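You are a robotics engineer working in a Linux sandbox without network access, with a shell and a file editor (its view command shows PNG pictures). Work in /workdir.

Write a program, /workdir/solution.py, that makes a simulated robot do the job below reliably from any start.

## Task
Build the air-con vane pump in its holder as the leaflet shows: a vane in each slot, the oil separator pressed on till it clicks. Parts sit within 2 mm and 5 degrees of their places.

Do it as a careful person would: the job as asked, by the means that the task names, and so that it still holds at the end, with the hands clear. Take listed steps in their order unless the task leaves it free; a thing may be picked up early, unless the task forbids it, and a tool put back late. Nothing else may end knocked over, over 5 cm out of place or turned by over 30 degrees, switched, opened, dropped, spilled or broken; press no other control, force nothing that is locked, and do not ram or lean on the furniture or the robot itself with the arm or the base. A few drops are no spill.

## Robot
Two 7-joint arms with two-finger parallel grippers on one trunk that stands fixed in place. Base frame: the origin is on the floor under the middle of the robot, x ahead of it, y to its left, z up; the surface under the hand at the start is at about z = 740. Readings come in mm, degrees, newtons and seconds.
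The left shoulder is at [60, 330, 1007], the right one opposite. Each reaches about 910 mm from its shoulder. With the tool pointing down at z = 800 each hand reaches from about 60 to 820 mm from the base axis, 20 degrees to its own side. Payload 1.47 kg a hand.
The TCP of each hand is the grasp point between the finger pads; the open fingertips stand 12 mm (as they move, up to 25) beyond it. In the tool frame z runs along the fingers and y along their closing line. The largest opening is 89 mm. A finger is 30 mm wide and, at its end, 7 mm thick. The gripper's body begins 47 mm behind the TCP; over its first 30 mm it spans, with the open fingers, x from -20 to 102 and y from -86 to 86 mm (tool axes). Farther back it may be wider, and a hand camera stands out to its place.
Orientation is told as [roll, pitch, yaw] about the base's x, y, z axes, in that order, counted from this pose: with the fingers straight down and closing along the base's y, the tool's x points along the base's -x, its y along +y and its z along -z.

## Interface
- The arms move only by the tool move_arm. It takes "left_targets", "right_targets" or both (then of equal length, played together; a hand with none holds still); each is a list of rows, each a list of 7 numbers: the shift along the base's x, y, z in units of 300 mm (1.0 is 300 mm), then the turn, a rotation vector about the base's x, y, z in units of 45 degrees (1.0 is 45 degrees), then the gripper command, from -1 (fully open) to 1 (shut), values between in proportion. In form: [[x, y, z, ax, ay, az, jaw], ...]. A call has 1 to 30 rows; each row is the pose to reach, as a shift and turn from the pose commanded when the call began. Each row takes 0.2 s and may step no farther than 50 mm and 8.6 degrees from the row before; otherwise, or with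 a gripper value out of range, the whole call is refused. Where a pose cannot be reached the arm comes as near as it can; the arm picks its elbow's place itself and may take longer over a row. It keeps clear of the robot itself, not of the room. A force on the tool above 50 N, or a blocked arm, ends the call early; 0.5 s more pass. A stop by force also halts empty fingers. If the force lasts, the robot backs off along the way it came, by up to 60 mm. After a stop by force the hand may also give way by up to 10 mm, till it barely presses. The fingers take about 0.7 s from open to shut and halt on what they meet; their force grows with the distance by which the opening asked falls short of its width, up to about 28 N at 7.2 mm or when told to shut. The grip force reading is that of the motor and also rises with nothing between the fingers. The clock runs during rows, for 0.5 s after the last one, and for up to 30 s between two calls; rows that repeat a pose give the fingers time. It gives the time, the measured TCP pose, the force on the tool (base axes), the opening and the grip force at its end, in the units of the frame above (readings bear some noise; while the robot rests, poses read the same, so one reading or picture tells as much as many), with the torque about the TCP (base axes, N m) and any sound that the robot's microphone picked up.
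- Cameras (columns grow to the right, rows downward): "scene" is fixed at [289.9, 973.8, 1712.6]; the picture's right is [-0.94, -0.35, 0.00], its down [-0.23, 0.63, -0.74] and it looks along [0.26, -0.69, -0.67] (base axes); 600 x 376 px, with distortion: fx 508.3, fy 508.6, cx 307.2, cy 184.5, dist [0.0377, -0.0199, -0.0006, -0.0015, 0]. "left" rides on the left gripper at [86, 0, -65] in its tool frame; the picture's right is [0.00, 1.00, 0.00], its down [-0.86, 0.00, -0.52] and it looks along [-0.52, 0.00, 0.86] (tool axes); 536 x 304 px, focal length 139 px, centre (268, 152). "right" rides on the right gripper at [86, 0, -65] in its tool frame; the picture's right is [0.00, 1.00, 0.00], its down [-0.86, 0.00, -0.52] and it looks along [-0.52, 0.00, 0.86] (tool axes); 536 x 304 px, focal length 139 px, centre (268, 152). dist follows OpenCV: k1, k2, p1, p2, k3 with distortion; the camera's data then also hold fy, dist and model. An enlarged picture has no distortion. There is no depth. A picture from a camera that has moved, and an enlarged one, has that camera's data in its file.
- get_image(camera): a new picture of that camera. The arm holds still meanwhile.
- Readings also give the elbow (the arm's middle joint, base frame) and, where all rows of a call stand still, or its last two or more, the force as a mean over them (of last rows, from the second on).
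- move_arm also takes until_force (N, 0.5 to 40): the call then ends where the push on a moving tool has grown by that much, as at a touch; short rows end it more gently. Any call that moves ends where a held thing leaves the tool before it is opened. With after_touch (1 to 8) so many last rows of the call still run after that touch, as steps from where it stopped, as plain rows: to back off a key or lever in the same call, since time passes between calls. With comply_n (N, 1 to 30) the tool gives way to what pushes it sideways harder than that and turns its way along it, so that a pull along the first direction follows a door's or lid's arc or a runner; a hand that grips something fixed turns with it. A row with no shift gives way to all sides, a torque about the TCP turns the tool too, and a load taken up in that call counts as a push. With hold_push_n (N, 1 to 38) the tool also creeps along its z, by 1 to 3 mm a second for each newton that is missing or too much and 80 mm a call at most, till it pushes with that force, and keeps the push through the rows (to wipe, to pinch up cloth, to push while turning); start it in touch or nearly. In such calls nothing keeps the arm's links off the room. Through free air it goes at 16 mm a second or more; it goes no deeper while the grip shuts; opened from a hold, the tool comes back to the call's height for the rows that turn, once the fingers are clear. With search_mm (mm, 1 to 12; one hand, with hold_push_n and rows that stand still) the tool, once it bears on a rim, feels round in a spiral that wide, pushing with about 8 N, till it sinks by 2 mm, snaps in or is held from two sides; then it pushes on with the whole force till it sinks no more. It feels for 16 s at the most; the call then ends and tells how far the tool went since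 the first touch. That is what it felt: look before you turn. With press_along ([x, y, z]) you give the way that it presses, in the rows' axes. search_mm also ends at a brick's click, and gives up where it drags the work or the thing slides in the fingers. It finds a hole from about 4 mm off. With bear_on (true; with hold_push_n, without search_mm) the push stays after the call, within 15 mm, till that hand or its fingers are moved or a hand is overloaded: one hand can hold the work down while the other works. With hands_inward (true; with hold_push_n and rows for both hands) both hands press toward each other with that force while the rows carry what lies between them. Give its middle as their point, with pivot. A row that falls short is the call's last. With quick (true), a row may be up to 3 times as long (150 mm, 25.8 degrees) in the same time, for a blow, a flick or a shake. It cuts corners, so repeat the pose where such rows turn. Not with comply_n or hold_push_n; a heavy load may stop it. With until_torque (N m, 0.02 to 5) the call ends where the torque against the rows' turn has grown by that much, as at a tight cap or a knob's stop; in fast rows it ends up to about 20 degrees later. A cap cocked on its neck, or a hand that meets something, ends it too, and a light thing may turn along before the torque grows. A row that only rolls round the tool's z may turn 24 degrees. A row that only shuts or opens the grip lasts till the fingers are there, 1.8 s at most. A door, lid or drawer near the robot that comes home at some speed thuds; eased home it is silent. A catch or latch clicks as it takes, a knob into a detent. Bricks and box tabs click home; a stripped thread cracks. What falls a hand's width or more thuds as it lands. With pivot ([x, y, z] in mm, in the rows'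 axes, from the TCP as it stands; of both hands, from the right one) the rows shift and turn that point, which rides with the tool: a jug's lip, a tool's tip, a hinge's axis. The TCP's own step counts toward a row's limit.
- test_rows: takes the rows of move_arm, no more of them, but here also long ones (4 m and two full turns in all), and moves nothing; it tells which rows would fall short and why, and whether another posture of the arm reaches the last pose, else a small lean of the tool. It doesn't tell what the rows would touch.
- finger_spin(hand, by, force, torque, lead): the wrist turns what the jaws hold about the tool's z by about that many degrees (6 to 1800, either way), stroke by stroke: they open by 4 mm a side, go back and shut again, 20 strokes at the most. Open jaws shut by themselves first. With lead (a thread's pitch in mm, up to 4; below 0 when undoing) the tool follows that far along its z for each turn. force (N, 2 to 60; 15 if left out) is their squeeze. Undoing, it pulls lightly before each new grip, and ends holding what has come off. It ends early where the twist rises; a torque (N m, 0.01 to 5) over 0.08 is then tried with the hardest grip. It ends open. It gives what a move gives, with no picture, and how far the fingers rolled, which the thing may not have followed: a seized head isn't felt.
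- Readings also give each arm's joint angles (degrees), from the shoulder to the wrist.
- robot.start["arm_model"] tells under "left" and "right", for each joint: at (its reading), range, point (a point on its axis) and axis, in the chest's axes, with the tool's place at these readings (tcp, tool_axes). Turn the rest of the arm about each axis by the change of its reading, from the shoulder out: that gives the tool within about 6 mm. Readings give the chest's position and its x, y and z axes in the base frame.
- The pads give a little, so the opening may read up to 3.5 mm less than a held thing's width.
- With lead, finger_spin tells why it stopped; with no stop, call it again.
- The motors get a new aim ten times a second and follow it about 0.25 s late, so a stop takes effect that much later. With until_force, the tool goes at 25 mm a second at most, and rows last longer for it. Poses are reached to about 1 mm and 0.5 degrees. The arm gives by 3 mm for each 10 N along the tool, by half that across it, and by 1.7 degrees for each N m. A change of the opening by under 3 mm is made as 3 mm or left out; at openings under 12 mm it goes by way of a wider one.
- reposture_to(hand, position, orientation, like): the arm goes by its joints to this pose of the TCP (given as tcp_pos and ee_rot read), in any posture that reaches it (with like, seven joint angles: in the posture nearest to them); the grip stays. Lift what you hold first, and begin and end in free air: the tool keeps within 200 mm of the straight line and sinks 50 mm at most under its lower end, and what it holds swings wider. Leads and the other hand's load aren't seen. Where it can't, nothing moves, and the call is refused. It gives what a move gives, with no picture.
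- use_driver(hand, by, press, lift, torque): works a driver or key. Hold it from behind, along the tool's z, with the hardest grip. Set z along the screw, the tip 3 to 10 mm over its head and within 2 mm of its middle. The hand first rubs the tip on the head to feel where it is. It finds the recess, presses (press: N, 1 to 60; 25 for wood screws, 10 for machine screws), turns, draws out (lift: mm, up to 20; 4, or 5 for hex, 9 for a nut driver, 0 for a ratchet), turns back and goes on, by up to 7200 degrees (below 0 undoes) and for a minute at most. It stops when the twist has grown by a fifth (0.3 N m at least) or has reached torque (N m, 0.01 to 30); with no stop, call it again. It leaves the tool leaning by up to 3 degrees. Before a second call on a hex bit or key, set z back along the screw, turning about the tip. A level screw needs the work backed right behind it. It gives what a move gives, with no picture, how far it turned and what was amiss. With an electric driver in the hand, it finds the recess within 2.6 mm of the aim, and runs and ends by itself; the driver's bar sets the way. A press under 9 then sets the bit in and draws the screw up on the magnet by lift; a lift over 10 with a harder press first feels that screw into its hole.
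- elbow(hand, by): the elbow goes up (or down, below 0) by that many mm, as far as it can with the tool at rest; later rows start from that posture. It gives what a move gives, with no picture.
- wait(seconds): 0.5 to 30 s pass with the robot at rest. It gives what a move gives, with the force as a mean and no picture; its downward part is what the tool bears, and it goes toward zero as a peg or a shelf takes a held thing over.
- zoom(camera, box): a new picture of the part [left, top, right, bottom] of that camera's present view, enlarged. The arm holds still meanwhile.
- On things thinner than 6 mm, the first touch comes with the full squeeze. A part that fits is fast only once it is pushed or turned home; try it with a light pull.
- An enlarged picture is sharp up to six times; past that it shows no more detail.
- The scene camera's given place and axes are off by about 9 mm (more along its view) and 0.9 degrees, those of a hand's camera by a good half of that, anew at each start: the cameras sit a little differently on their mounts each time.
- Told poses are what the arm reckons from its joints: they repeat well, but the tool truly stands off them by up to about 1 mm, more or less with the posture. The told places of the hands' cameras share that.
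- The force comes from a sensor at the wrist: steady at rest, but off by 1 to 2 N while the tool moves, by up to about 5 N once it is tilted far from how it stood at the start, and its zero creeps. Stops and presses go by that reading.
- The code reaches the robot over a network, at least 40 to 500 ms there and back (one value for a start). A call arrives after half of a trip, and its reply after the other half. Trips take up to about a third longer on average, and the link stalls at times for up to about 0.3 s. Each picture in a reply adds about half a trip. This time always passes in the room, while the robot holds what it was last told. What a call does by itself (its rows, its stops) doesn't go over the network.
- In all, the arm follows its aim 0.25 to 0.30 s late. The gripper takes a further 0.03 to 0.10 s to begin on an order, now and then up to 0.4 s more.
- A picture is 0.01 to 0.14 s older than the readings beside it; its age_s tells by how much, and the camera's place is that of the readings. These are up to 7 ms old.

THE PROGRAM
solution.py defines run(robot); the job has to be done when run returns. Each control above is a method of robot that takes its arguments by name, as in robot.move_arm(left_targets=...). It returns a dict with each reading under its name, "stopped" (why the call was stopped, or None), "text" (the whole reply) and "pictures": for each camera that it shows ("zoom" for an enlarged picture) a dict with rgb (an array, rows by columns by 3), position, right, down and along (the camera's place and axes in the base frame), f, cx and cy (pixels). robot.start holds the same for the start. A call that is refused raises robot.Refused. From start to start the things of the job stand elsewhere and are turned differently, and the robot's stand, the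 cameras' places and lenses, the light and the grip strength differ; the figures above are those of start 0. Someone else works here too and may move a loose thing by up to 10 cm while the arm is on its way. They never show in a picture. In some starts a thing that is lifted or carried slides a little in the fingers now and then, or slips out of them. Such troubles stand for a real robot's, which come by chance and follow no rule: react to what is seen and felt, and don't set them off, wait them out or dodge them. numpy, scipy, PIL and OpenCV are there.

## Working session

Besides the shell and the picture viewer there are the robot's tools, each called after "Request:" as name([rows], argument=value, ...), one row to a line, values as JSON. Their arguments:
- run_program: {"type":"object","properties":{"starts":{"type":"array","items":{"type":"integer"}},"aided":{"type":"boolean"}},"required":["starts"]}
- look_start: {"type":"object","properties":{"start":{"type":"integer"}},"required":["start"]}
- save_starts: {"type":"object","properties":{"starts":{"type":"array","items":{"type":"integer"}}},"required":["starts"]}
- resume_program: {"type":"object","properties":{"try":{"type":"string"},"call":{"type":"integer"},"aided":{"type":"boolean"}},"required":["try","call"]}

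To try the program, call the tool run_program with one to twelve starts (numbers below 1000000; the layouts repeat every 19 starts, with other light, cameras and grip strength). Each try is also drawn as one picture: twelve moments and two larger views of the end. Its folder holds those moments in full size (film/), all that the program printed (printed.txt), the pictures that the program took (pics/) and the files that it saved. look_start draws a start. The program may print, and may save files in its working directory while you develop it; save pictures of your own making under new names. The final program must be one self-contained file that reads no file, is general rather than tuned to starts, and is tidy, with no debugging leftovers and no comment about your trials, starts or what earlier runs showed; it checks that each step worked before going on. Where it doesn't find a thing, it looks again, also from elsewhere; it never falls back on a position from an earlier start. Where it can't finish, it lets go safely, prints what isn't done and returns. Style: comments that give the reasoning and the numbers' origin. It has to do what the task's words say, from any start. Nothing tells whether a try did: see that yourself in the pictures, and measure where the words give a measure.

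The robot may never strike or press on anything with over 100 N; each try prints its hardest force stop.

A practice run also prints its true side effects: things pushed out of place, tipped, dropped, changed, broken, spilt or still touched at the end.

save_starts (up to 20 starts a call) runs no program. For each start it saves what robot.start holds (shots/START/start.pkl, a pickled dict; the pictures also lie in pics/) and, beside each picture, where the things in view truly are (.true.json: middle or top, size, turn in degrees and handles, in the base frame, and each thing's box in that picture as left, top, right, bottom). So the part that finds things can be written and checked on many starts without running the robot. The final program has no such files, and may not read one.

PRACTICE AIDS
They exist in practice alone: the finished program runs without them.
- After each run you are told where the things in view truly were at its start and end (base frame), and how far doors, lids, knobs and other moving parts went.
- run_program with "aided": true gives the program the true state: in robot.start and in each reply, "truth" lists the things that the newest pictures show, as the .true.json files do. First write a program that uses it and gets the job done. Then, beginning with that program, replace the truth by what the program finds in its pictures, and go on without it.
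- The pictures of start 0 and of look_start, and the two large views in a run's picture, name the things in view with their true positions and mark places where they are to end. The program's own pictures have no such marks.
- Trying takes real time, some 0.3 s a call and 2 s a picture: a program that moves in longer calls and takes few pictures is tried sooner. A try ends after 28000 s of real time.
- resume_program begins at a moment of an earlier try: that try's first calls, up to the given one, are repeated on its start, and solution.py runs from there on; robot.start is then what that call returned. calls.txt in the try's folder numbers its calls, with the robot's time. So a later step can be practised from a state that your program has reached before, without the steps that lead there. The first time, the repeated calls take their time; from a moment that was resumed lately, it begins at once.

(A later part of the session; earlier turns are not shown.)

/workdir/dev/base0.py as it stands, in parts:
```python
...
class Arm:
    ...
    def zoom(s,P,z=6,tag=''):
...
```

Request:
run_program(starts=[200,207,208,209,210,211,212,213,214,215,216])

```text
start 200: the program ran to its end; ended at 899 s after 538 calls; force stops 0; side effects: none; picture: runs/062_start200/film.png
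truly, at the start (base frame, mm): dowel pin middle [577.0, 155.0, 779.0], turned -90.0 degrees; dowel pin middle [632.0, 155.0, 779.0], turned -90.0 degrees; oval-bore cylinder middle [563.0, 290.0, 770.0], turned 121.0 degrees; slotted rotor middle [667.0, -112.0, 799.0], turned -18.0 degrees; sliding vane middle [597.0, -60.0, 770.0], turned -90.0 degrees; sliding vane middle [597.0, -98.0, 770.0], turned -90.0 degrees; sliding vane middle [597.0, -136.0, 770.0], turned -90.0 degrees; sliding vane middle [597.0, -174.0, 770.0], turned -90.0 degrees; sliding vane middle [597.0, -212.0, 770.0], turned -90.0 degrees; compressor rear plate middle [773.0, -129.0, 765.0], turned 76.0 degrees; oil separator middle [742.0, -228.0, 770.0], turned -132.0 degrees; compressor front head middle [647.0, 40.0, 776.0], turned -90.0 degrees; red work board middle [677.0, 40.0, 766.0], turned -90.0 degrees
truly, at the end (base frame, mm): dowel pin middle [685.0, 40.0, 816.0], turned -106.0 degrees; oval-bore cylinder middle [647.0, 40.0, 816.0], turned 89.0 degrees; slotted rotor middle [647.0, 40.0, 805.0], turned -20.0 degrees; sliding vane middle [657.0, 54.0, 816.0], turned -128.0 degrees; sliding vane middle [637.0, 55.0, 816.0], turned -55.0 degrees; sliding vane middle [630.0, 35.0, 816.0], turned 17.0 degrees; sliding vane middle [646.0, 23.0, 816.0], turned -92.0 degrees; sliding vane middle [663.0, 34.0, 816.0], turned -20.0 degrees; compressor rear plate middle [647.0, 40.0, 847.0], turned 88.0 degrees; oil separator middle [647.0, 40.0, 864.0], turned -118.0 degrees; yellow patch lead middle [606.0, 790.0, 742.0]
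The pump is built.

start 207: the program ran to its end; ended at 919 s after 558 calls; force stops 0; side effects: none; picture: runs/062_start207/film.png
truly, at the start (base frame, mm): dowel pin middle [527.0, 205.0, 779.0], turned -90.0 degrees; dowel pin middle [582.0, 205.0, 779.0], turned -90.0 degrees; oval-bore cylinder middle [566.0, 341.0, 770.0], turned 66.0 degrees; slotted rotor middle [648.0, 186.0, 799.0], turned -11.0 degrees; sliding vane middle [547.0, -10.0, 770.0], turned -90.0 degrees; sliding vane middle [547.0, -48.0, 770.0], turned -90.0 degrees; sliding vane middle [547.0, -86.0, 770.0], turned -90.0 degrees; sliding vane middle [547.0, -124.0, 770.0], turned -90.0 degrees; sliding vane middle [547.0, -162.0, 770.0], turned -90.0 degrees; compressor rear plate middle [648.0, -195.0, 763.0], turned 52.0 degrees; oil separator middle [401.0, 48.0, 757.0], turned 149.0 degrees; compressor front head middle [597.0, 90.0, 776.0], turned -90.0 degrees; red work board middle [627.0, 90.0, 766.0], turned -90.0 degrees
truly, at the end (base frame, mm): dowel pin middle [559.0, 91.0, 816.0], turned -104.0 degrees; dowel pin middle [635.0, 90.0, 816.0], turned -91.0 degrees; oval-bore cylinder middle [596.0, 91.0, 816.0], turned 89.0 degrees; slotted rotor middle [597.0, 91.0, 805.0], turned -20.0 degrees; sliding vane middle [607.0, 104.0, 816.0], turned -128.0 degrees; sliding vane middle [587.0, 105.0, 816.0], turned -57.0 degrees; sliding vane middle [579.0, 86.0, 816.0], turned 15.0 degrees; sliding vane middle [596.0, 74.0, 816.0], turned -92.0 degrees; sliding vane middle [614.0, 84.0, 816.0], turned -20.0 degrees; compressor rear plate middle [597.0, 91.0, 847.0], turned 89.0 degrees; oil separator middle [597.0, 91.0, 864.0], turned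 44.0 degrees; yellow patch lead middle [555.0, 840.0, 742.0]
The pump is built.

start 208: the program ran to its end; ended at 941 s after 574 calls; force stops 0; side effects: none; picture: runs/062_start208/film.png
truly, at the start (base frame, mm): dowel pin middle [527.0, 55.0, 779.0], turned -90.0 degrees; dowel pin middle [582.0, 55.0, 779.0], turned -90.0 degrees; oval-bore cylinder middle [700.0, 160.0, 770.0], turned 122.0 degrees; slotted rotor middle [637.0, 45.0, 799.0], turned -165.0 degrees; sliding vane middle [547.0, -160.0, 770.0], turned -90.0 degrees; sliding vane middle [547.0, -198.0, 770.0], turned -90.0 degrees; sliding vane middle [547.0, -236.0, 770.0], turned -90.0 degrees; sliding vane middle [547.0, -274.0, 770.0], turned -90.0 degrees; sliding vane middle [547.0, -312.0, 770.0], turned -90.0 degrees; compressor rear plate middle [723.0, -211.0, 765.0], turned -88.0 degrees; oil separator middle [595.0, -285.0, 770.0], turned 157.0 degrees; yellow patch lead middle [555.0, 690.0, 742.0]; compressor front head middle [597.0, -60.0, 776.0], turned -90.0 degrees; yellow banana plug middle [688.0, 664.0, 746.0], turned 90.0 degrees
truly, at the end (base frame, mm): dowel pin middle [559.0, -59.0, 816.0], turned -135.0 degrees; dowel pin middle [635.0, -60.0, 816.0], turned -135.0 degrees; oval-bore cylinder middle [597.0, -60.0, 816.0], turned 90.0 degrees; slotted rotor middle [597.0, -59.0, 805.0], turned -162.0 degrees; sliding vane middle [607.0, -46.0, 816.0], turned -127.0 degrees; sliding vane middle [587.0, -46.0, 816.0], turned -54.0 degrees; sliding vane middle [581.0, -65.0, 816.0], turned -162.0 degrees; compressor rear plate middle [597.0, -59.0, 847.0], turned -90.0 degrees; oil separator middle [597.0, -59.0, 864.0], turned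 158.0 degrees; yellow patch lead middle [555.0, 690.0, 742.0]; yellow banana plug middle [688.0, 664.0, 746.0], turned 90.0 degrees; yellow banana plug middle [688.0, 716.0, 746.0], turned 90.0 degrees
The pump is built.

start 209: the program ran to its end; ended at 1047 s after 583 calls; force stops 0; side effects: none; picture: runs/062_start209/film.png
truly, at the start (base frame, mm): dowel pin middle [577.0, 205.0, 779.0], turned -90.0 degrees; dowel pin middle [632.0, 205.0, 779.0], turned -90.0 degrees; oval-bore cylinder middle [702.0, 347.0, 770.0], turned -40.0 degrees; slotted rotor middle [511.0, 214.0, 787.0], turned -9.0 degrees; sliding vane middle [597.0, -10.0, 770.0], turned -90.0 degrees; sliding vane middle [597.0, -48.0, 770.0], turned -90.0 degrees; sliding vane middle [597.0, -86.0, 770.0], turned -90.0 degrees; sliding vane middle [597.0, -124.0, 770.0], turned -90.0 degrees; sliding vane middle [597.0, -162.0, 770.0], turned -90.0 degrees; compressor rear plate middle [768.0, -51.0, 765.0], turned 105.0 degrees; oil separator middle [772.0, -159.0, 770.0], turned -172.0 degrees; compressor front head middle [647.0, 90.0, 776.0], turned -90.0 degrees; red work board middle [677.0, 90.0, 766.0], turned -90.0 degrees
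truly, at the end (base frame, mm): dowel pin middle [685.0, 90.0, 816.0], turned -106.0 degrees; oval-bore cylinder middle [647.0, 91.0, 816.0], turned -91.0 degrees; slotted rotor middle [647.0, 91.0, 805.0], turned -20.0 degrees; compressor rear plate middle [647.0, 91.0, 847.0], turned 89.0 degrees; oil separator middle [647.0, 91.0, 864.0], turned -159.0 degrees; yellow patch lead middle [605.0, 840.0, 742.0]
The pump is built.

start 210: the program ran to its end; ended at 896 s after 540 calls; force stops 0; side effects: none; picture: runs/062_start210/film.png
truly, at the start (base frame, mm): dowel pin middle [627.0, 205.0, 779.0], turned -90.0 degrees; dowel pin middle [682.0, 205.0, 779.0], turned -90.0 degrees; oval-bore cylinder middle [735.0, 358.0, 770.0], turned 78.0 degrees; slotted rotor middle [844.0, 243.0, 799.0], turned 30.0 degrees; sliding vane middle [647.0, -10.0, 770.0], turned -90.0 degrees; sliding vane middle [647.0, -48.0, 770.0], turned -90.0 degrees; sliding vane middle [647.0, -86.0, 770.0], turned -90.0 degrees; sliding vane middle [647.0, -124.0, 770.0], turned -90.0 degrees; sliding vane middle [647.0, -162.0, 770.0], turned -90.0 degrees; compressor rear plate middle [819.0, -8.0, 765.0], turned -149.0 degrees; oil separator middle [614.0, -252.0, 758.0], turned 45.0 degrees; compressor front head middle [697.0, 90.0, 776.0], turned -90.0 degrees
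truly, at the end (base frame, mm): dowel pin middle [735.0, 90.0, 816.0], turned -91.0 degrees; oval-bore cylinder middle [697.0, 91.0, 816.0], turned 89.0 degrees; slotted rotor middle [697.0, 91.0, 805.0], turned 53.0 degrees; compressor rear plate middle [697.0, 91.0, 847.0], turned -91.0 degrees; oil separator middle [697.0, 91.0, 864.0], turned 133.0 degrees
The pump is built.

start 211: the program ran to its end; ended at 922 s after 548 calls; force stops 0; side effects: none; picture: runs/062_start211/film.png
truly, at the start (base frame, mm): dowel pin middle [527.0, 205.0, 779.0], turned -90.0 degrees; dowel pin middle [582.0, 205.0, 779.0], turned -90.0 degrees; oval-bore cylinder middle [469.0, 128.0, 768.0], turned 27.0 degrees; slotted rotor middle [747.0, 177.0, 799.0], turned -129.0 degrees; sliding vane middle [547.0, -10.0, 770.0], turned -90.0 degrees; sliding vane middle [547.0, -48.0, 770.0], turned -90.0 degrees; sliding vane middle [547.0, -86.0, 770.0], turned -90.0 degrees; sliding vane middle [547.0, -124.0, 770.0], turned -90.0 degrees; sliding vane middle [547.0, -162.0, 770.0], turned -90.0 degrees; compressor rear plate middle [474.0, -192.0, 763.0], turned 173.0 degrees; oil separator middle [666.0, -201.0, 765.0], turned 28.0 degrees; compressor front head middle [597.0, 90.0, 776.0], turned -90.0 degrees; red work board middle [627.0, 90.0, 766.0], turned -90.0 degrees
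truly, at the end (base frame, mm): dowel pin middle [635.0, 90.0, 816.0], turned -103.0 degrees; oval-bore cylinder middle [597.0, 89.0, 816.0], turned 90.0 degrees; slotted rotor middle [597.0, 90.0, 805.0], turned -161.0 degrees; sliding vane middle [607.0, 104.0, 816.0], turned -126.0 degrees; sliding vane middle [586.0, 104.0, 816.0], turned -53.0 degrees; sliding vane middle [581.0, 84.0, 816.0], turned 19.0 degrees; sliding vane middle [597.0, 73.0, 816.0], turned -89.0 degrees; compressor rear plate middle [596.0, 90.0, 847.0], turned -90.0 degrees; oil separator middle [596.0, 90.0, 864.0], turned 105.0 degrees; yellow patch lead middle [556.0, 840.0, 742.0]
The pump is built.

start 212: the program ran to its end; ended at 1875 s after 862 calls; force stops 0; side effects: none; picture: runs/062_start212/film.png
truly, at the start (base frame, mm): dowel pin middle [577.0, 155.0, 779.0], turned -90.0 degrees; dowel pin middle [632.0, 155.0, 779.0], turned -90.0 degrees; oval-bore cylinder middle [647.0, 245.0, 770.0], turned 168.0 degrees; slotted rotor middle [782.0, 142.0, 799.0], turned -144.0 degrees; sliding vane middle [597.0, -60.0, 770.0], turned -90.0 degrees; sliding vane middle [597.0, -98.0, 770.0], turned -90.0 degrees; sliding vane middle [597.0, -136.0, 770.0], turned -90.0 degrees; sliding vane middle [597.0, -174.0, 770.0], turned -90.0 degrees; sliding vane middle [597.0, -212.0, 770.0], turned -90.0 degrees; compressor rear plate middle [524.0, -123.0, 764.0], turned -167.0 degrees; oil separator middle [617.0, -275.0, 758.0], turned -49.0 degrees; compressor front head middle [647.0, 40.0, 776.0], turned -90.0 degrees; red work board middle [677.0, 40.0, 766.0], turned -90.0 degrees
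truly, at the end (base frame, mm): dowel pin middle [685.0, 40.0, 816.0], turned -106.0 degrees; oval-bore cylinder middle [647.0, 41.0, 816.0], turned 89.0 degrees; slotted rotor middle [647.0, 41.0, 805.0], turned -164.0 degrees; sliding vane middle [658.0, 54.0, 816.0], turned -127.0 degrees; sliding vane middle [638.0, 55.0, 816.0], turned 125.0 degrees; sliding vane middle [631.0, 36.0, 816.0], turned -164.0 degrees; sliding vane middle [647.0, 24.0, 816.0], turned -92.0 degrees; sliding vane middle [663.0, 35.0, 816.0], turned -20.0 degrees; compressor rear plate middle [647.0, 41.0, 847.0], turned -91.0 degrees; oil separator middle [647.0, 41.0, 864.0], turned -37.0 degrees; yellow patch lead middle [605.0, 790.0, 742.0]
The pump is built.

start 213: the program ran to its end; ended at 1015 s after 627 calls; force stops 0; side effects: none; picture: runs/062_start213/film.png
truly, at the start (base frame, mm): dowel pin middle [627.0, 205.0, 779.0], turned -90.0 degrees; dowel pin middle [682.0, 205.0, 779.0], turned -90.0 degrees; oval-bore cylinder middle [556.0, 34.0, 766.0], turned -137.0 degrees; slotted rotor middle [564.0, 267.0, 787.0], turned -141.0 degrees; sliding vane middle [647.0, -10.0, 770.0], turned -90.0 degrees; sliding vane middle [647.0, -48.0, 770.0], turned -90.0 degrees; sliding vane middle [647.0, -86.0, 770.0], turned -90.0 degrees; sliding vane middle [647.0, -124.0, 770.0], turned -90.0 degrees; sliding vane middle [647.0, -162.0, 770.0], turned -90.0 degrees; compressor rear plate middle [730.0, -77.0, 765.0], turned -66.0 degrees; oil separator middle [645.0, -212.0, 758.0], turned -56.0 degrees; compressor front head middle [697.0, 90.0, 776.0], turned -90.0 degrees; red work board middle [727.0, 90.0, 766.0], turned -90.0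 degrees
truly, at the end (base frame, mm): dowel pin middle [735.0, 90.0, 816.0], turned -105.0 degrees; oval-bore cylinder middle [697.0, 90.0, 816.0], turned -90.0 degrees; slotted rotor middle [697.0, 90.0, 805.0], turned -162.0 degrees; sliding vane middle [707.0, 104.0, 816.0], turned 54.0 degrees; sliding vane middle [687.0, 104.0, 816.0], turned -54.0 degrees; sliding vane middle [681.0, 85.0, 816.0], turned -161.0 degrees; sliding vane middle [697.0, 74.0, 816.0], turned -90.0 degrees; compressor rear plate middle [697.0, 91.0, 847.0], turned -90.0 degrees; oil separator middle [697.0, 91.0, 864.0], turned -87.0 degrees
The pump is built.

start 214: the program ran to its end; ended at 1245 s after 654 calls; force stops 0; side effects: none; picture: runs/062_start214/film.png
truly, at the start (base frame, mm): dowel pin middle [577.0, 105.0, 779.0], turned -90.0 degrees; dowel pin middle [632.0, 105.0, 779.0], turned -90.0 degrees; oval-bore cylinder middle [776.0, 234.0, 770.0], turned 91.0 degrees; slotted rotor middle [510.0, 83.0, 787.0], turned 116.0 degrees; sliding vane middle [597.0, -110.0, 770.0], turned -90.0 degrees; sliding vane middle [597.0, -148.0, 770.0], turned -90.0 degrees; sliding vane middle [597.0, -186.0, 770.0], turned -90.0 degrees; sliding vane middle [597.0, -224.0, 770.0], turned -90.0 degrees; sliding vane middle [597.0, -262.0, 770.0], turned -90.0 degrees; compressor rear plate middle [546.0, -341.0, 753.0], turned -73.0 degrees; oil separator middle [552.0, -210.0, 770.0], turned 132.0 degrees; compressor front head middle [647.0, -10.0, 776.0], turned -90.0 degrees; red work board middle [677.0, -10.0, 766.0], turned -90.0 degrees
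truly, at the end (base frame, mm): dowel pin middle [609.0, -10.0, 816.0], turned -120.0 degrees; dowel pin middle [685.0, -9.0, 816.0], turned -105.0 degrees; oval-bore cylinder middle [647.0, -9.0, 816.0], turned 91.0 degrees; slotted rotor middle [647.0, -9.0, 805.0], turned 127.0 degrees; sliding vane middle [656.0, 5.0, 816.0], turned -125.0 degrees; sliding vane middle [637.0, 4.0, 816.0], turned -54.0 degrees; sliding vane middle [630.0, -15.0, 816.0], turned 18.0 degrees; sliding vane middle [647.0, -27.0, 816.0], turned -89.0 degrees; sliding vane middle [663.0, -14.0, 816.0], turned -18.0 degrees; compressor rear plate middle [647.0, -9.0, 847.0], turned -89.0 degrees; oil separator middle [647.0, -9.0, 864.0], turned 161.0 degrees; yellow patch lead middle [605.0, 740.0, 742.0]; yellow banana plug middle [738.0, 714.0, 746.0], turned 90.0 degrees
The pump is built.

start 215: the program ran to its end; ended at 1100 s after 601 calls; force stops 0; side effects: none; picture: runs/062_start215/film.png
truly, at the start (base frame, mm): dowel pin middle [527.0, 205.0, 779.0], turned -90.0 degrees; dowel pin middle [582.0, 205.0, 779.0], turned -90.0 degrees; oval-bore cylinder middle [496.0, 299.0, 770.0], turned -49.0 degrees; slotted rotor middle [709.0, 284.0, 799.0], turned -107.0 degrees; sliding vane middle [547.0, -10.0, 770.0], turned -90.0 degrees; sliding vane middle [547.0, -48.0, 770.0], turned -90.0 degrees; sliding vane middle [547.0, -86.0, 770.0], turned -90.0 degrees; sliding vane middle [547.0, -124.0, 770.0], turned -90.0 degrees; sliding vane middle [547.0, -162.0, 770.0], turned -90.0 degrees; compressor rear plate middle [637.0, -110.0, 765.0], turned -36.0 degrees; oil separator middle [722.0, 169.0, 770.0], turned 49.0 degrees;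 compressor front head middle [597.0, 90.0, 776.0], turned -90.0 degrees; red work board middle [627.0, 90.0, 766.0], turned -90.0 degrees
truly, at the end (base frame, mm): dowel pin middle [559.0, 89.0, 816.0], turned -104.0 degrees; dowel pin middle [635.0, 90.0, 816.0], turned -105.0 degrees; oval-bore cylinder middle [597.0, 90.0, 816.0], turned -90.0 degrees; slotted rotor middle [597.0, 90.0, 805.0], turned -92.0 degrees; sliding vane middle [608.0, 103.0, 816.0], turned -128.0 degrees; sliding vane middle [587.0, 104.0, 816.0], turned -56.0 degrees; sliding vane middle [581.0, 85.0, 816.0], turned 16.0 degrees; sliding vane middle [597.0, 73.0, 816.0], turned -92.0 degrees; sliding vane middle [614.0, 83.0, 816.0], turned -20.0 degrees; compressor rear plate middle [597.0, 89.0, 847.0], turned -90.0 degrees; oil separator middle [597.0, 89.0, 864.0], turned 34.0 degrees; yellow patch lead middle [556.0, 840.0, 742.0]
The pump is built.

start 216: the program ran to its end; ended at 871 s after 537 calls; force stops 0; side effects: none; picture: runs/062_start216/film.png
truly, at the start (base frame, mm): dowel pin middle [527.0, 55.0, 779.0], turned -90.0 degrees; dowel pin middle [582.0, 55.0, 779.0], turned -90.0 degrees; oval-bore cylinder middle [547.0, 187.0, 770.0], turned -144.0 degrees; slotted rotor middle [613.0, -179.0, 799.0], turned 48.0 degrees; sliding vane middle [547.0, -160.0, 770.0], turned -90.0 degrees; sliding vane middle [547.0, -198.0, 770.0], turned -90.0 degrees; sliding vane middle [547.0, -236.0, 770.0], turned -90.0 degrees; sliding vane middle [547.0, -274.0, 770.0], turned -90.0 degrees; sliding vane middle [547.0, -312.0, 770.0], turned -90.0 degrees; compressor rear plate middle [588.0, -397.0, 753.0], turned -133.0 degrees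; oil separator middle [715.0, -216.0, 770.0], turned -88.0 degrees; compressor front head middle [597.0, -60.0, 776.0], turned -90.0 degrees; red work board middle [627.0, -60.0, 766.0], turned -90.0 degrees
truly, at the end (base frame, mm): dowel pin middle [635.0, -60.0, 816.0], turned -105.0 degrees; oval-bore cylinder middle [597.0, -60.0, 816.0], turned -90.0 degrees; slotted rotor middle [597.0, -60.0, 805.0], turned 53.0 degrees; sliding vane middle [607.0, -47.0, 816.0], turned -127.0 degrees; sliding vane middle [587.0, -46.0, 816.0], turned -55.0 degrees; sliding vane middle [581.0, -65.0, 816.0], turned -162.0 degrees; sliding vane middle [597.0, -77.0, 816.0], turned -90.0 degrees; sliding vane middle [613.0, -66.0, 816.0], turned -19.0 degrees; compressor rear plate middle [597.0, -60.0, 847.0], turned -90.0 degrees; oil separator middle [597.0, -60.0, 864.0], turned -73.0 degrees; yellow patch lead middle [555.0, 690.0, 742.0]; yellow banana plug middle [688.0, 664.0, 746.0], turned 90.0 degrees; yellow banana plug middle [688.0, 716.0, 746.0], turned 90.0 degrees
The pump is built.
```

View /workdir/runs/062_start212/film.png

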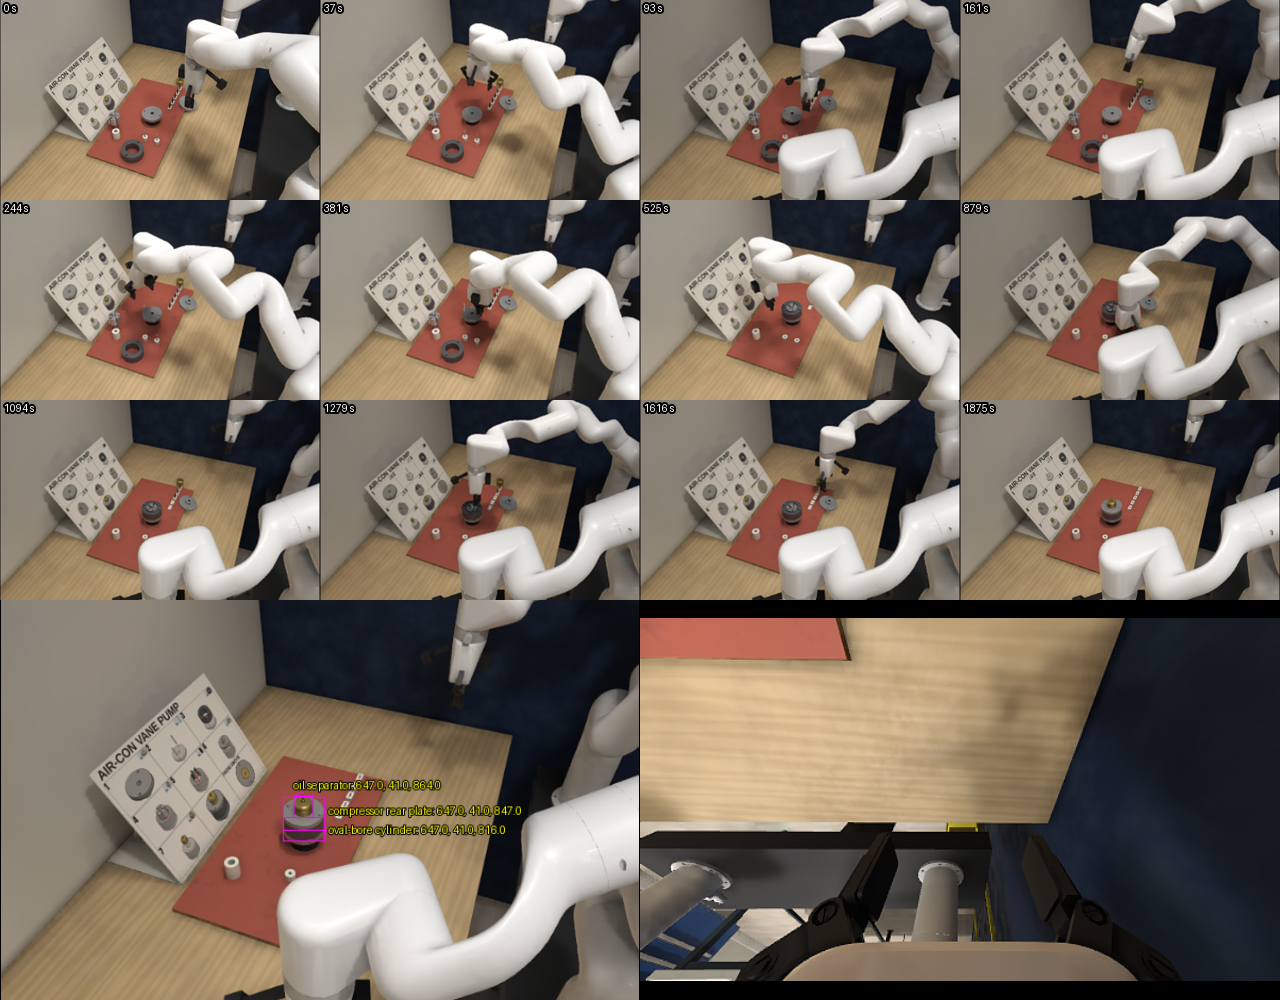

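```bash
cd /workdir; ls runs/062_start212 runs/062_start212/pics | head -20; ls runs/062_start212/pics | wc -l; head -c 1500 runs/062_start212/calls.txt; for s in 200 207 208 209 210 211 212 213 214 215 216; do echo $s $(grep -ci "thud" runs/062_start$s/calls.txt) $(grep -ci "left the\|leaves\|slip" runs/062_start$s/calls.txt) $(grep -ci click runs/062_start$s/calls.txt); done
```

```text
runs/062_start212:
calls.txt
film
film.png
pics
printed.txt
solution.py

runs/062_start212/pics:
000_left.json
000_left.png
000_right.json
000_right.png
000_scene.json
000_scene.png
017_zoom.json
017_zoom.png
025_zoom.json
025_zoom.png
027_zoom.json
288
1 2.5 s reposture_to
2 3.8 s reposture_to
3 5.1 s reposture_to
4 7.5 s move_arm
5 8.8 s reposture_to
6 9.9 s reposture_to
7 11.5 s move_arm
8 13.9 s move_arm
9 15.8 s reposture_to
10 19.1 s move_arm
11 25.1 s move_arm
12 26.3 s wait
13 26.5 s zoom
14 28.4 s reposture_to
15 29.6 s reposture_to
16 31.6 s move_arm
17 36.8 s move_arm
18 38.0 s wait
19 38.2 s zoom
20 39.4 s wait
21 39.6 s zoom
22 44.0 s move_arm
23 45.2 s wait
24 45.3 s zoom
25 46.6 s wait
26 46.7 s zoom
27 51.2 s move_arm
28 52.4 s wait
29 52.5 s zoom
30 53.8 s wait
31 53.9 s zoom
32 58.1 s move_arm
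33 59.3 s wait
34 59.5 s zoom
35 60.8 s wait
36 60.9 s zoom
37 66.0 s move_arm
38 67.2 s wait
39 67.4 s zoom
40 68.6 s wait
41 68.8 s zoom
42 74.8 s move_arm
43 79.2 s move_arm
44 80.3 s wait
45 80.5 s zoom
46 81.8 s wait
47 81.9 s zoom
48 85.4 s move_arm
49 86.6 s wait
50 86.8 s zoom
51 88.0 s wait
52 88.2 s zoom
53 92.6 s move_arm
54 93.8 s wait
55 94.0 s zoom
56 95.3 s wait
57 95.5 s zoom
58 99.2 s move_arm
59 100.3 s wait
60 100.6 s zoom
61 101.9 s wait
62 102.0 s zoom
63 106.6 s move_arm
64 107.7 s wait
65 107.9 s zoom
66 109.1 s wait
67 109.3 s zoom
68 113.3 s move_arm
69 114.5 s wait
70 114.7 s zoom
71 117.9 s move_arm
72 119.1 s wait
73 119.2 s zoom
74 120.7 s wait
75 120.8 s zoom
76 145.1 s wait
77 145.3 s zoom
78 161.2 s wait
79 161.4 s zoom
80 178.1 s wait
81 178.2 s zoom
82 184.6 s move_arm
83 188.3 s move_arm
84 189.4 s wait
85 189.6 s zoom
86 190.9 s wait
87 191.1 s zoom
88 209.1 s move_arm
89 210.3 s wa200 0 0 0
207 0 0 0
208 0 0 0
209 0 0 0
210 0 0 0
211 0 0 0
212 0 0 0
213 0 0 0
214 0 0 0
215 0 0 0
216 0 0 0
```

```bash
cd /workdir && cat > dev/t157.py <<'E'
import glob,json,sys,os
from PIL import Image, ImageDraw
import numpy as np
def times(run):
    t={}
    for l in open(run+'/calls.txt'):
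        a=l.split(); t[int(a[0])]=(float(a[1]),a[3])
    return t
for s in (200,207,208,209,210,211,212,213,214,215,216):
    run=f'runs/062_start{s}'; t=times(run)
    zs=[k for k in t if t[k][1] in('zoom','get_image')]
    fs=sorted(glob.glob(run+'/pics/*zoom.png'),key=lambda f:int(os.path.basename(f).split('_')[0]))
    gaps=[(k,round(t[k-1][0]),round(t[k][0]-t[k-1][0])) for k in t if k>1 and t[k][0]-t[k-1][0]>20]
    print(s,len(zs),len(fs),gaps)
E
python3 dev/t157.py; cat runs/062_start212/pics/017_zoom.json; grep -n "def \(check\|verify\|fit_\|put_\|do_\|build\|run\)" src/g_job.py; grep -n "^    def \|^def \|^class " src/g_job.py
```

```text
200 79 79 [(76, 147, 25), (82, 179, 23)]
207 82 82 [(77, 116, 26), (511, 816, 25)]
208 81 81 []
209 82 82 [(74, 141, 21)]
210 82 82 [(80, 150, 26), (82, 176, 21)]
211 78 78 [(74, 114, 22), (76, 136, 27), (78, 163, 25)]
212 141 141 [(76, 121, 24), (370, 631, 34), (389, 696, 31), (403, 757, 35), (424, 839, 35), (445, 910, 34), (467, 992, 33), (487, 1061, 33), (498, 1115, 33), (672, 1432, 32), (681, 1476, 34), (705, 1539, 33), (714, 1581, 35)]
213 90 90 [(74, 118, 24), (245, 404, 22)]
214 98 98 [(76, 122, 24), (80, 161, 21), (86, 189, 22), (384, 674, 33), (403, 742, 33), (414, 794, 34)]
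215 88 88 [(86, 189, 23)]
216 77 77 [(85, 175, 22)]
{"position": [666.1, 37.2, 1100.9], "right": [-0.4889, -0.871, -0.0488], "down": [-0.8717, 0.49, -0.0127], "along": [0.035, 0.0364, -0.9987], "f": 178.8, "cx": 268.0, "cy": 163.6, "age_s": 0.038}246:    def check_hold(self, arm, doubt):
451:    def check_seat(self, arm, part):
542:    def build(self):
565:def run(robot):
22:class Job(Bench):
23:    def place_of(self, part):
35:    def aim_for(self, part):
43:    def goals(self, part):
48:    def offset(self, part):
53:    def in_pump(self, part):
59:    def planner(self, part):
64:    def fetch(self, part):
87:    def drag(self, part):
110:    def take(self, part, plan):
143:    def close_in(self, part, plan):
152:    def grip(self, arm, part, grasp, width):
164:    def hand_over(self, giver):
206:    def back_off(self, arm, distance):
209:    def set_down(self, arm):
233:    def find_in_fingers(self, arm, views, others, play=0.5, freedom=1.0):
246:    def check_hold(self, arm, doubt):
276:    def plan_held(self, arm):
283:    def put(self, arm, doubt):
324:    def seat_vane(self, arm):
343:    def drop_vane(self, arm):
358:    def let_go(self, arm):
366:    def inspect(self, arm, part):
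381:    def press_home(self, part):
419:    def straighten(self, pin):
451:    def check_seat(self, arm, part):
464:    def free_hands(self):
472:    def relocate(self, part):
506:    def fit(self, part):
542:    def build(self):
552:    def clear_away(self):
565:def run(robot):
```

```bash
cd /workdir && cat > dev/t158.py <<'E'
import glob,json,sys,os
from PIL import Image, ImageDraw
import numpy as np
def times(run):
    t={}
    for l in open(run+'/calls.txt'):
        a=l.split(); t[int(a[0])]=(float(a[1]),a[3])
    return t
def pics(run):
    t=times(run); zs=[k for k in t if t[k][1] in('zoom','get_image')]
    fs=sorted(glob.glob(run+'/pics/*zoom.png'),key=lambda f:int(os.path.basename(f).split('_')[0]))
    return [(t[k][0],f) for k,f in zip(zs,fs)]
def sheet(items,out,cols=8,w=200,h=150):
    rows=(len(items)+cols-1)//cols; S=Image.new('RGB',(cols*w,rows*h))
    for i,(lab,f) in enumerate(items):
        im=Image.open(f).convert('RGB'); im.thumbnail((w,h)); ImageDraw.Draw(im).text((2,2),str(lab),fill=(255,255,0)); S.paste(im,(i%cols*w,i//cols*h))
    S.save(out)
if __name__=='__main__':
    run=sys.argv[1]; a,b=float(sys.argv[2]),float(sys.argv[3])
    sheet([(round(t),f) for t,f in pics(run) if a<=t<=b],'/tmp/s.png',cols=10,w=170,h=120)
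E
python3 dev/t158.py runs/062_start212 560 1720; sed -n 455,580p src/g_job.py
```

```text
        if shape in (PIN, SEPARATOR) or (shape is PLATE and not self.inspect(arm, part) and self.in_pump(part)):
            arm = self.press_home(part)
        if shape is PIN:
            self.straighten(part)
        elif shape in (CYLINDER, ROTOR, PLATE) and not self.inspect(arm, part):
            raise Trouble(f"the {part.name} stands proud")

    # The order of work

    def free_hands(self):
        """Draws empty hands back from the work, then sets down what is still held."""
        for arm in sorted(self.arms, key=lambda arm: bool(arm.held)):
            if arm.held:
                self.set_down(arm)
            elif not arm.parked:
                self.back_off(arm, 30)

    def relocate(self, part):
        """Looks for a part that was lost, and tells whether it is found. It may have fallen into its
        place or back into its holder, where it would be taken for a piece of these."""
        if part.pose is None:
            self.search()
            return part.pose is not None
        last, over_place = part.pose, self.offset(part)[0] < 25
        guesses = [(self.place_of(part), False)] if over_place and part.shape is not VANE else []
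        if part in self.holders:
            guesses += [(self.holders[part].pose, in_holder) for in_holder in (False, True)]
        for part.pose, in_holder in guesses:
            self.in_holders = self.in_holders | {part} if in_holder else self.in_holders - {part}
            try:
                self.look_at(part)
                return True
            except Lost:
                continue
        self.in_holders.discard(part)
        part.pose = None
        # First come the places under its way: where it was last thought to be, and round its holder.
        ends = [last[:3, 3]] + [frame[:3, 3] for frame, in_holder in guesses if in_holder]
        near, far = [], []
        for points in self.hideouts(part):
            beside = min(length((point - end)[:2]) for point in points for end in ends)
            (near if beside < 20 else far).append(partial(self.look_round, part, points))
        for search in (partial(self.search, [last[:3, 3] * [1, 1, 0] + TABLE_HEIGHT * UP]), *near, self.search, *far):
            search()
            if part.pose is not None:
                return True
        # A vane in its slot looks much like the empty slot; a pin is felt for.
        fallen_in = over_place and part.shape in SMALL
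        part.pose = self.place_of(part) if fallen_in else last
        return fallen_in

    def fit(self, part):
        """Takes step after step, each chosen from what was last seen and felt, till the part sits."""
        lost, pushed_pins, self.failed, searches = False, False, [], SEARCHES
        for arm in self.arms:
            arm.heard_click = False
        for self.setbacks in range(ATTEMPTS):
            try:
                if self.setbacks:
                    self.free_hands()
                if (lost or part.pose is None) and not self.relocate(part):
                    searches -= 1
                    if not searches:
                        break
                    raise Lost(f"the {part.name} isn't to be seen")
                lost = False
                if self.in_pump(part):
                    arm = self.go_to_see(part.middle(), 170)
                else:
                    # A cylinder that didn't go on may have pushed the pins aside. They are set upright
                    # again once it is out of the fingers' way.
                    if pushed_pins and self.offset(part)[0] > 130:
                        for pin in self.pins:
                            self.straighten(pin)
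                        pushed_pins = False
                    arm, doubt = self.fetch(part)
                    pushed_pins = part is self.cylinder
                    if not (self.put(arm, doubt) or self.put(arm, True)):
                        raise Trouble(f"the {part.name} doesn't go in")
                self.check_seat(arm, part)
                self.fitted.append(part)
                return
            except (Trouble, self.robot.Refused) as trouble:
                note("TROUBLE", trouble)
                lost |= isinstance(trouble, Lost)
        raise Trouble(f"the {part.name} couldn't be fitted")

    def build(self):
        self.find_board()
        self.head.pose = self.site
        for arm in self.arms:
            self.calibrate(arm)
        self.lay_out()
        self.search()
        for part in self.parts:
            self.fit(part)

    def clear_away(self):
        """Leaves nothing in the hands, and the hands beside the work."""
        for _ in range(3):
            try:
                if any(arm.held for arm in self.arms):
                    self.free_hands()
                for arm in sorted(self.arms, key=lambda arm: arm.parked):
                    self.park(arm)
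                return
            except (Trouble, self.robot.Refused) as trouble:
                print(f"Setback: {trouble}.")


def run(robot):
    job = Job(robot)
    try:
        job.build()
    except Exception as trouble:
        # Whatever ends the work, the hands still have to let go and withdraw.
        note(__import__("traceback").format_exc())
        print(f"Stopped: {trouble}.")
    job.clear_away()
    missing = [part.name for part in job.parts if part not in job.fitted]
    print(f"Not fitted: {', '.join(missing)}." if missing else "The pump is built.")
```

View /tmp/s.png

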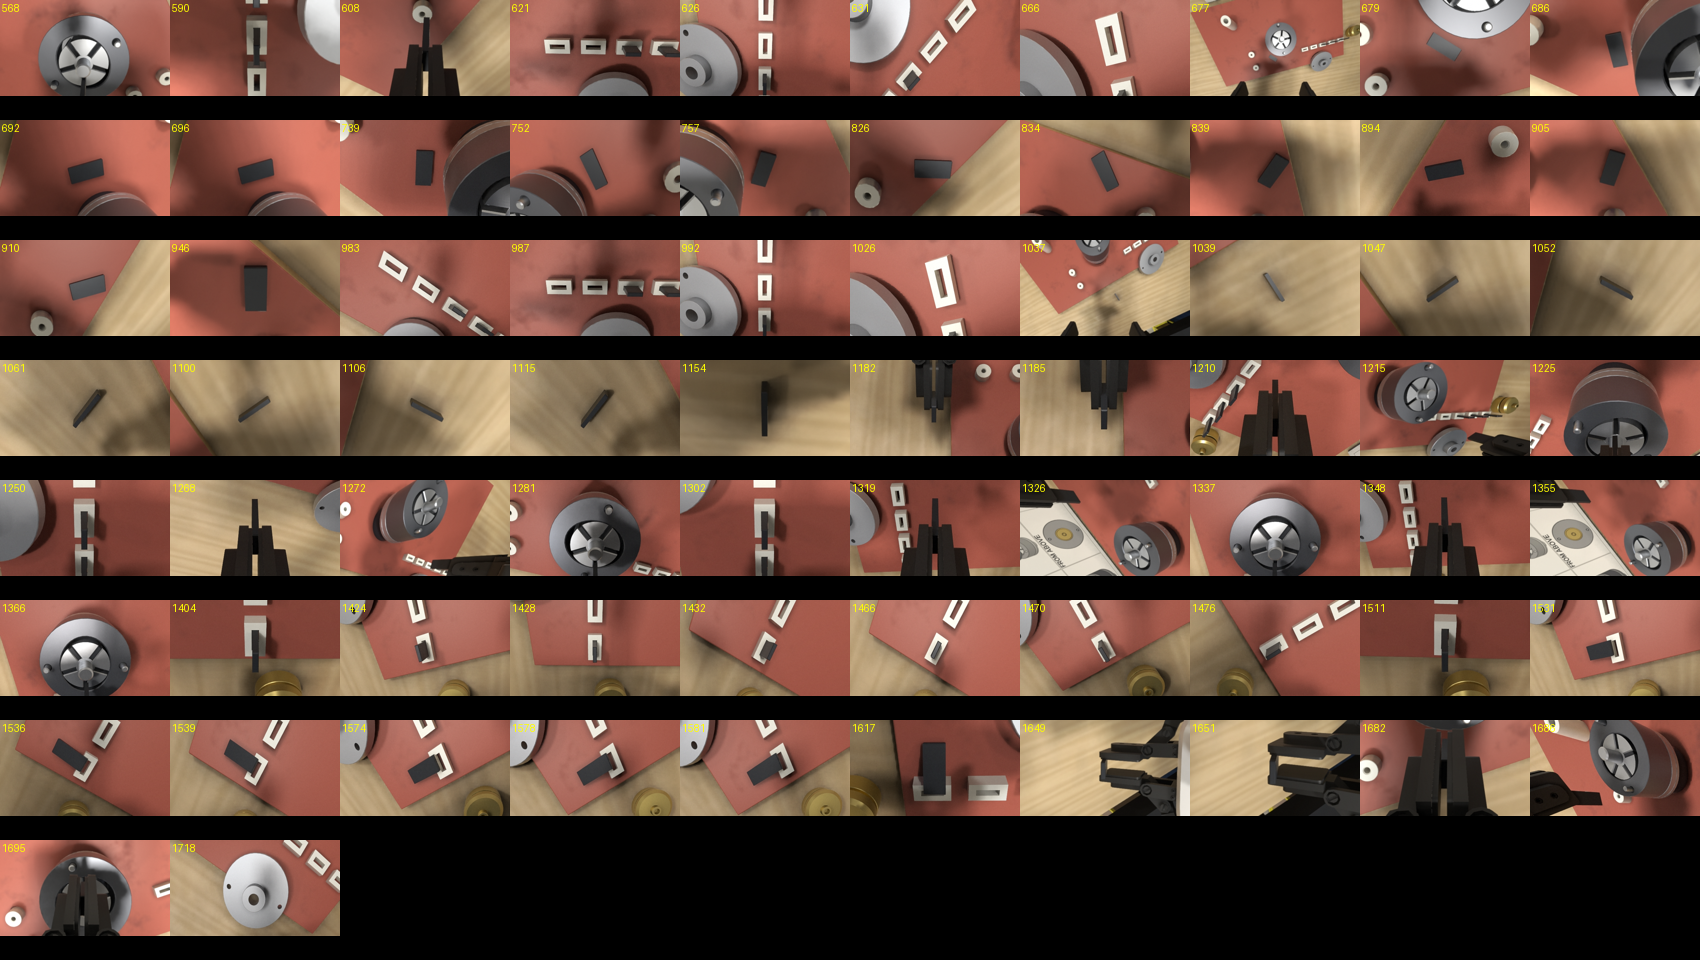

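```bash
cd /workdir && python3 - <<'E'
import sys; sys.path.insert(0,'dev')
from t158 import *
for s in (209,210,213,214,215,208):
    p=pics(f'runs/062_start{s}')
    sheet([(round(t),f) for t,f in p[24:]],f'/tmp/s{s}.png',cols=11,w=160,h=95)
E
```

```text
(no output)
```

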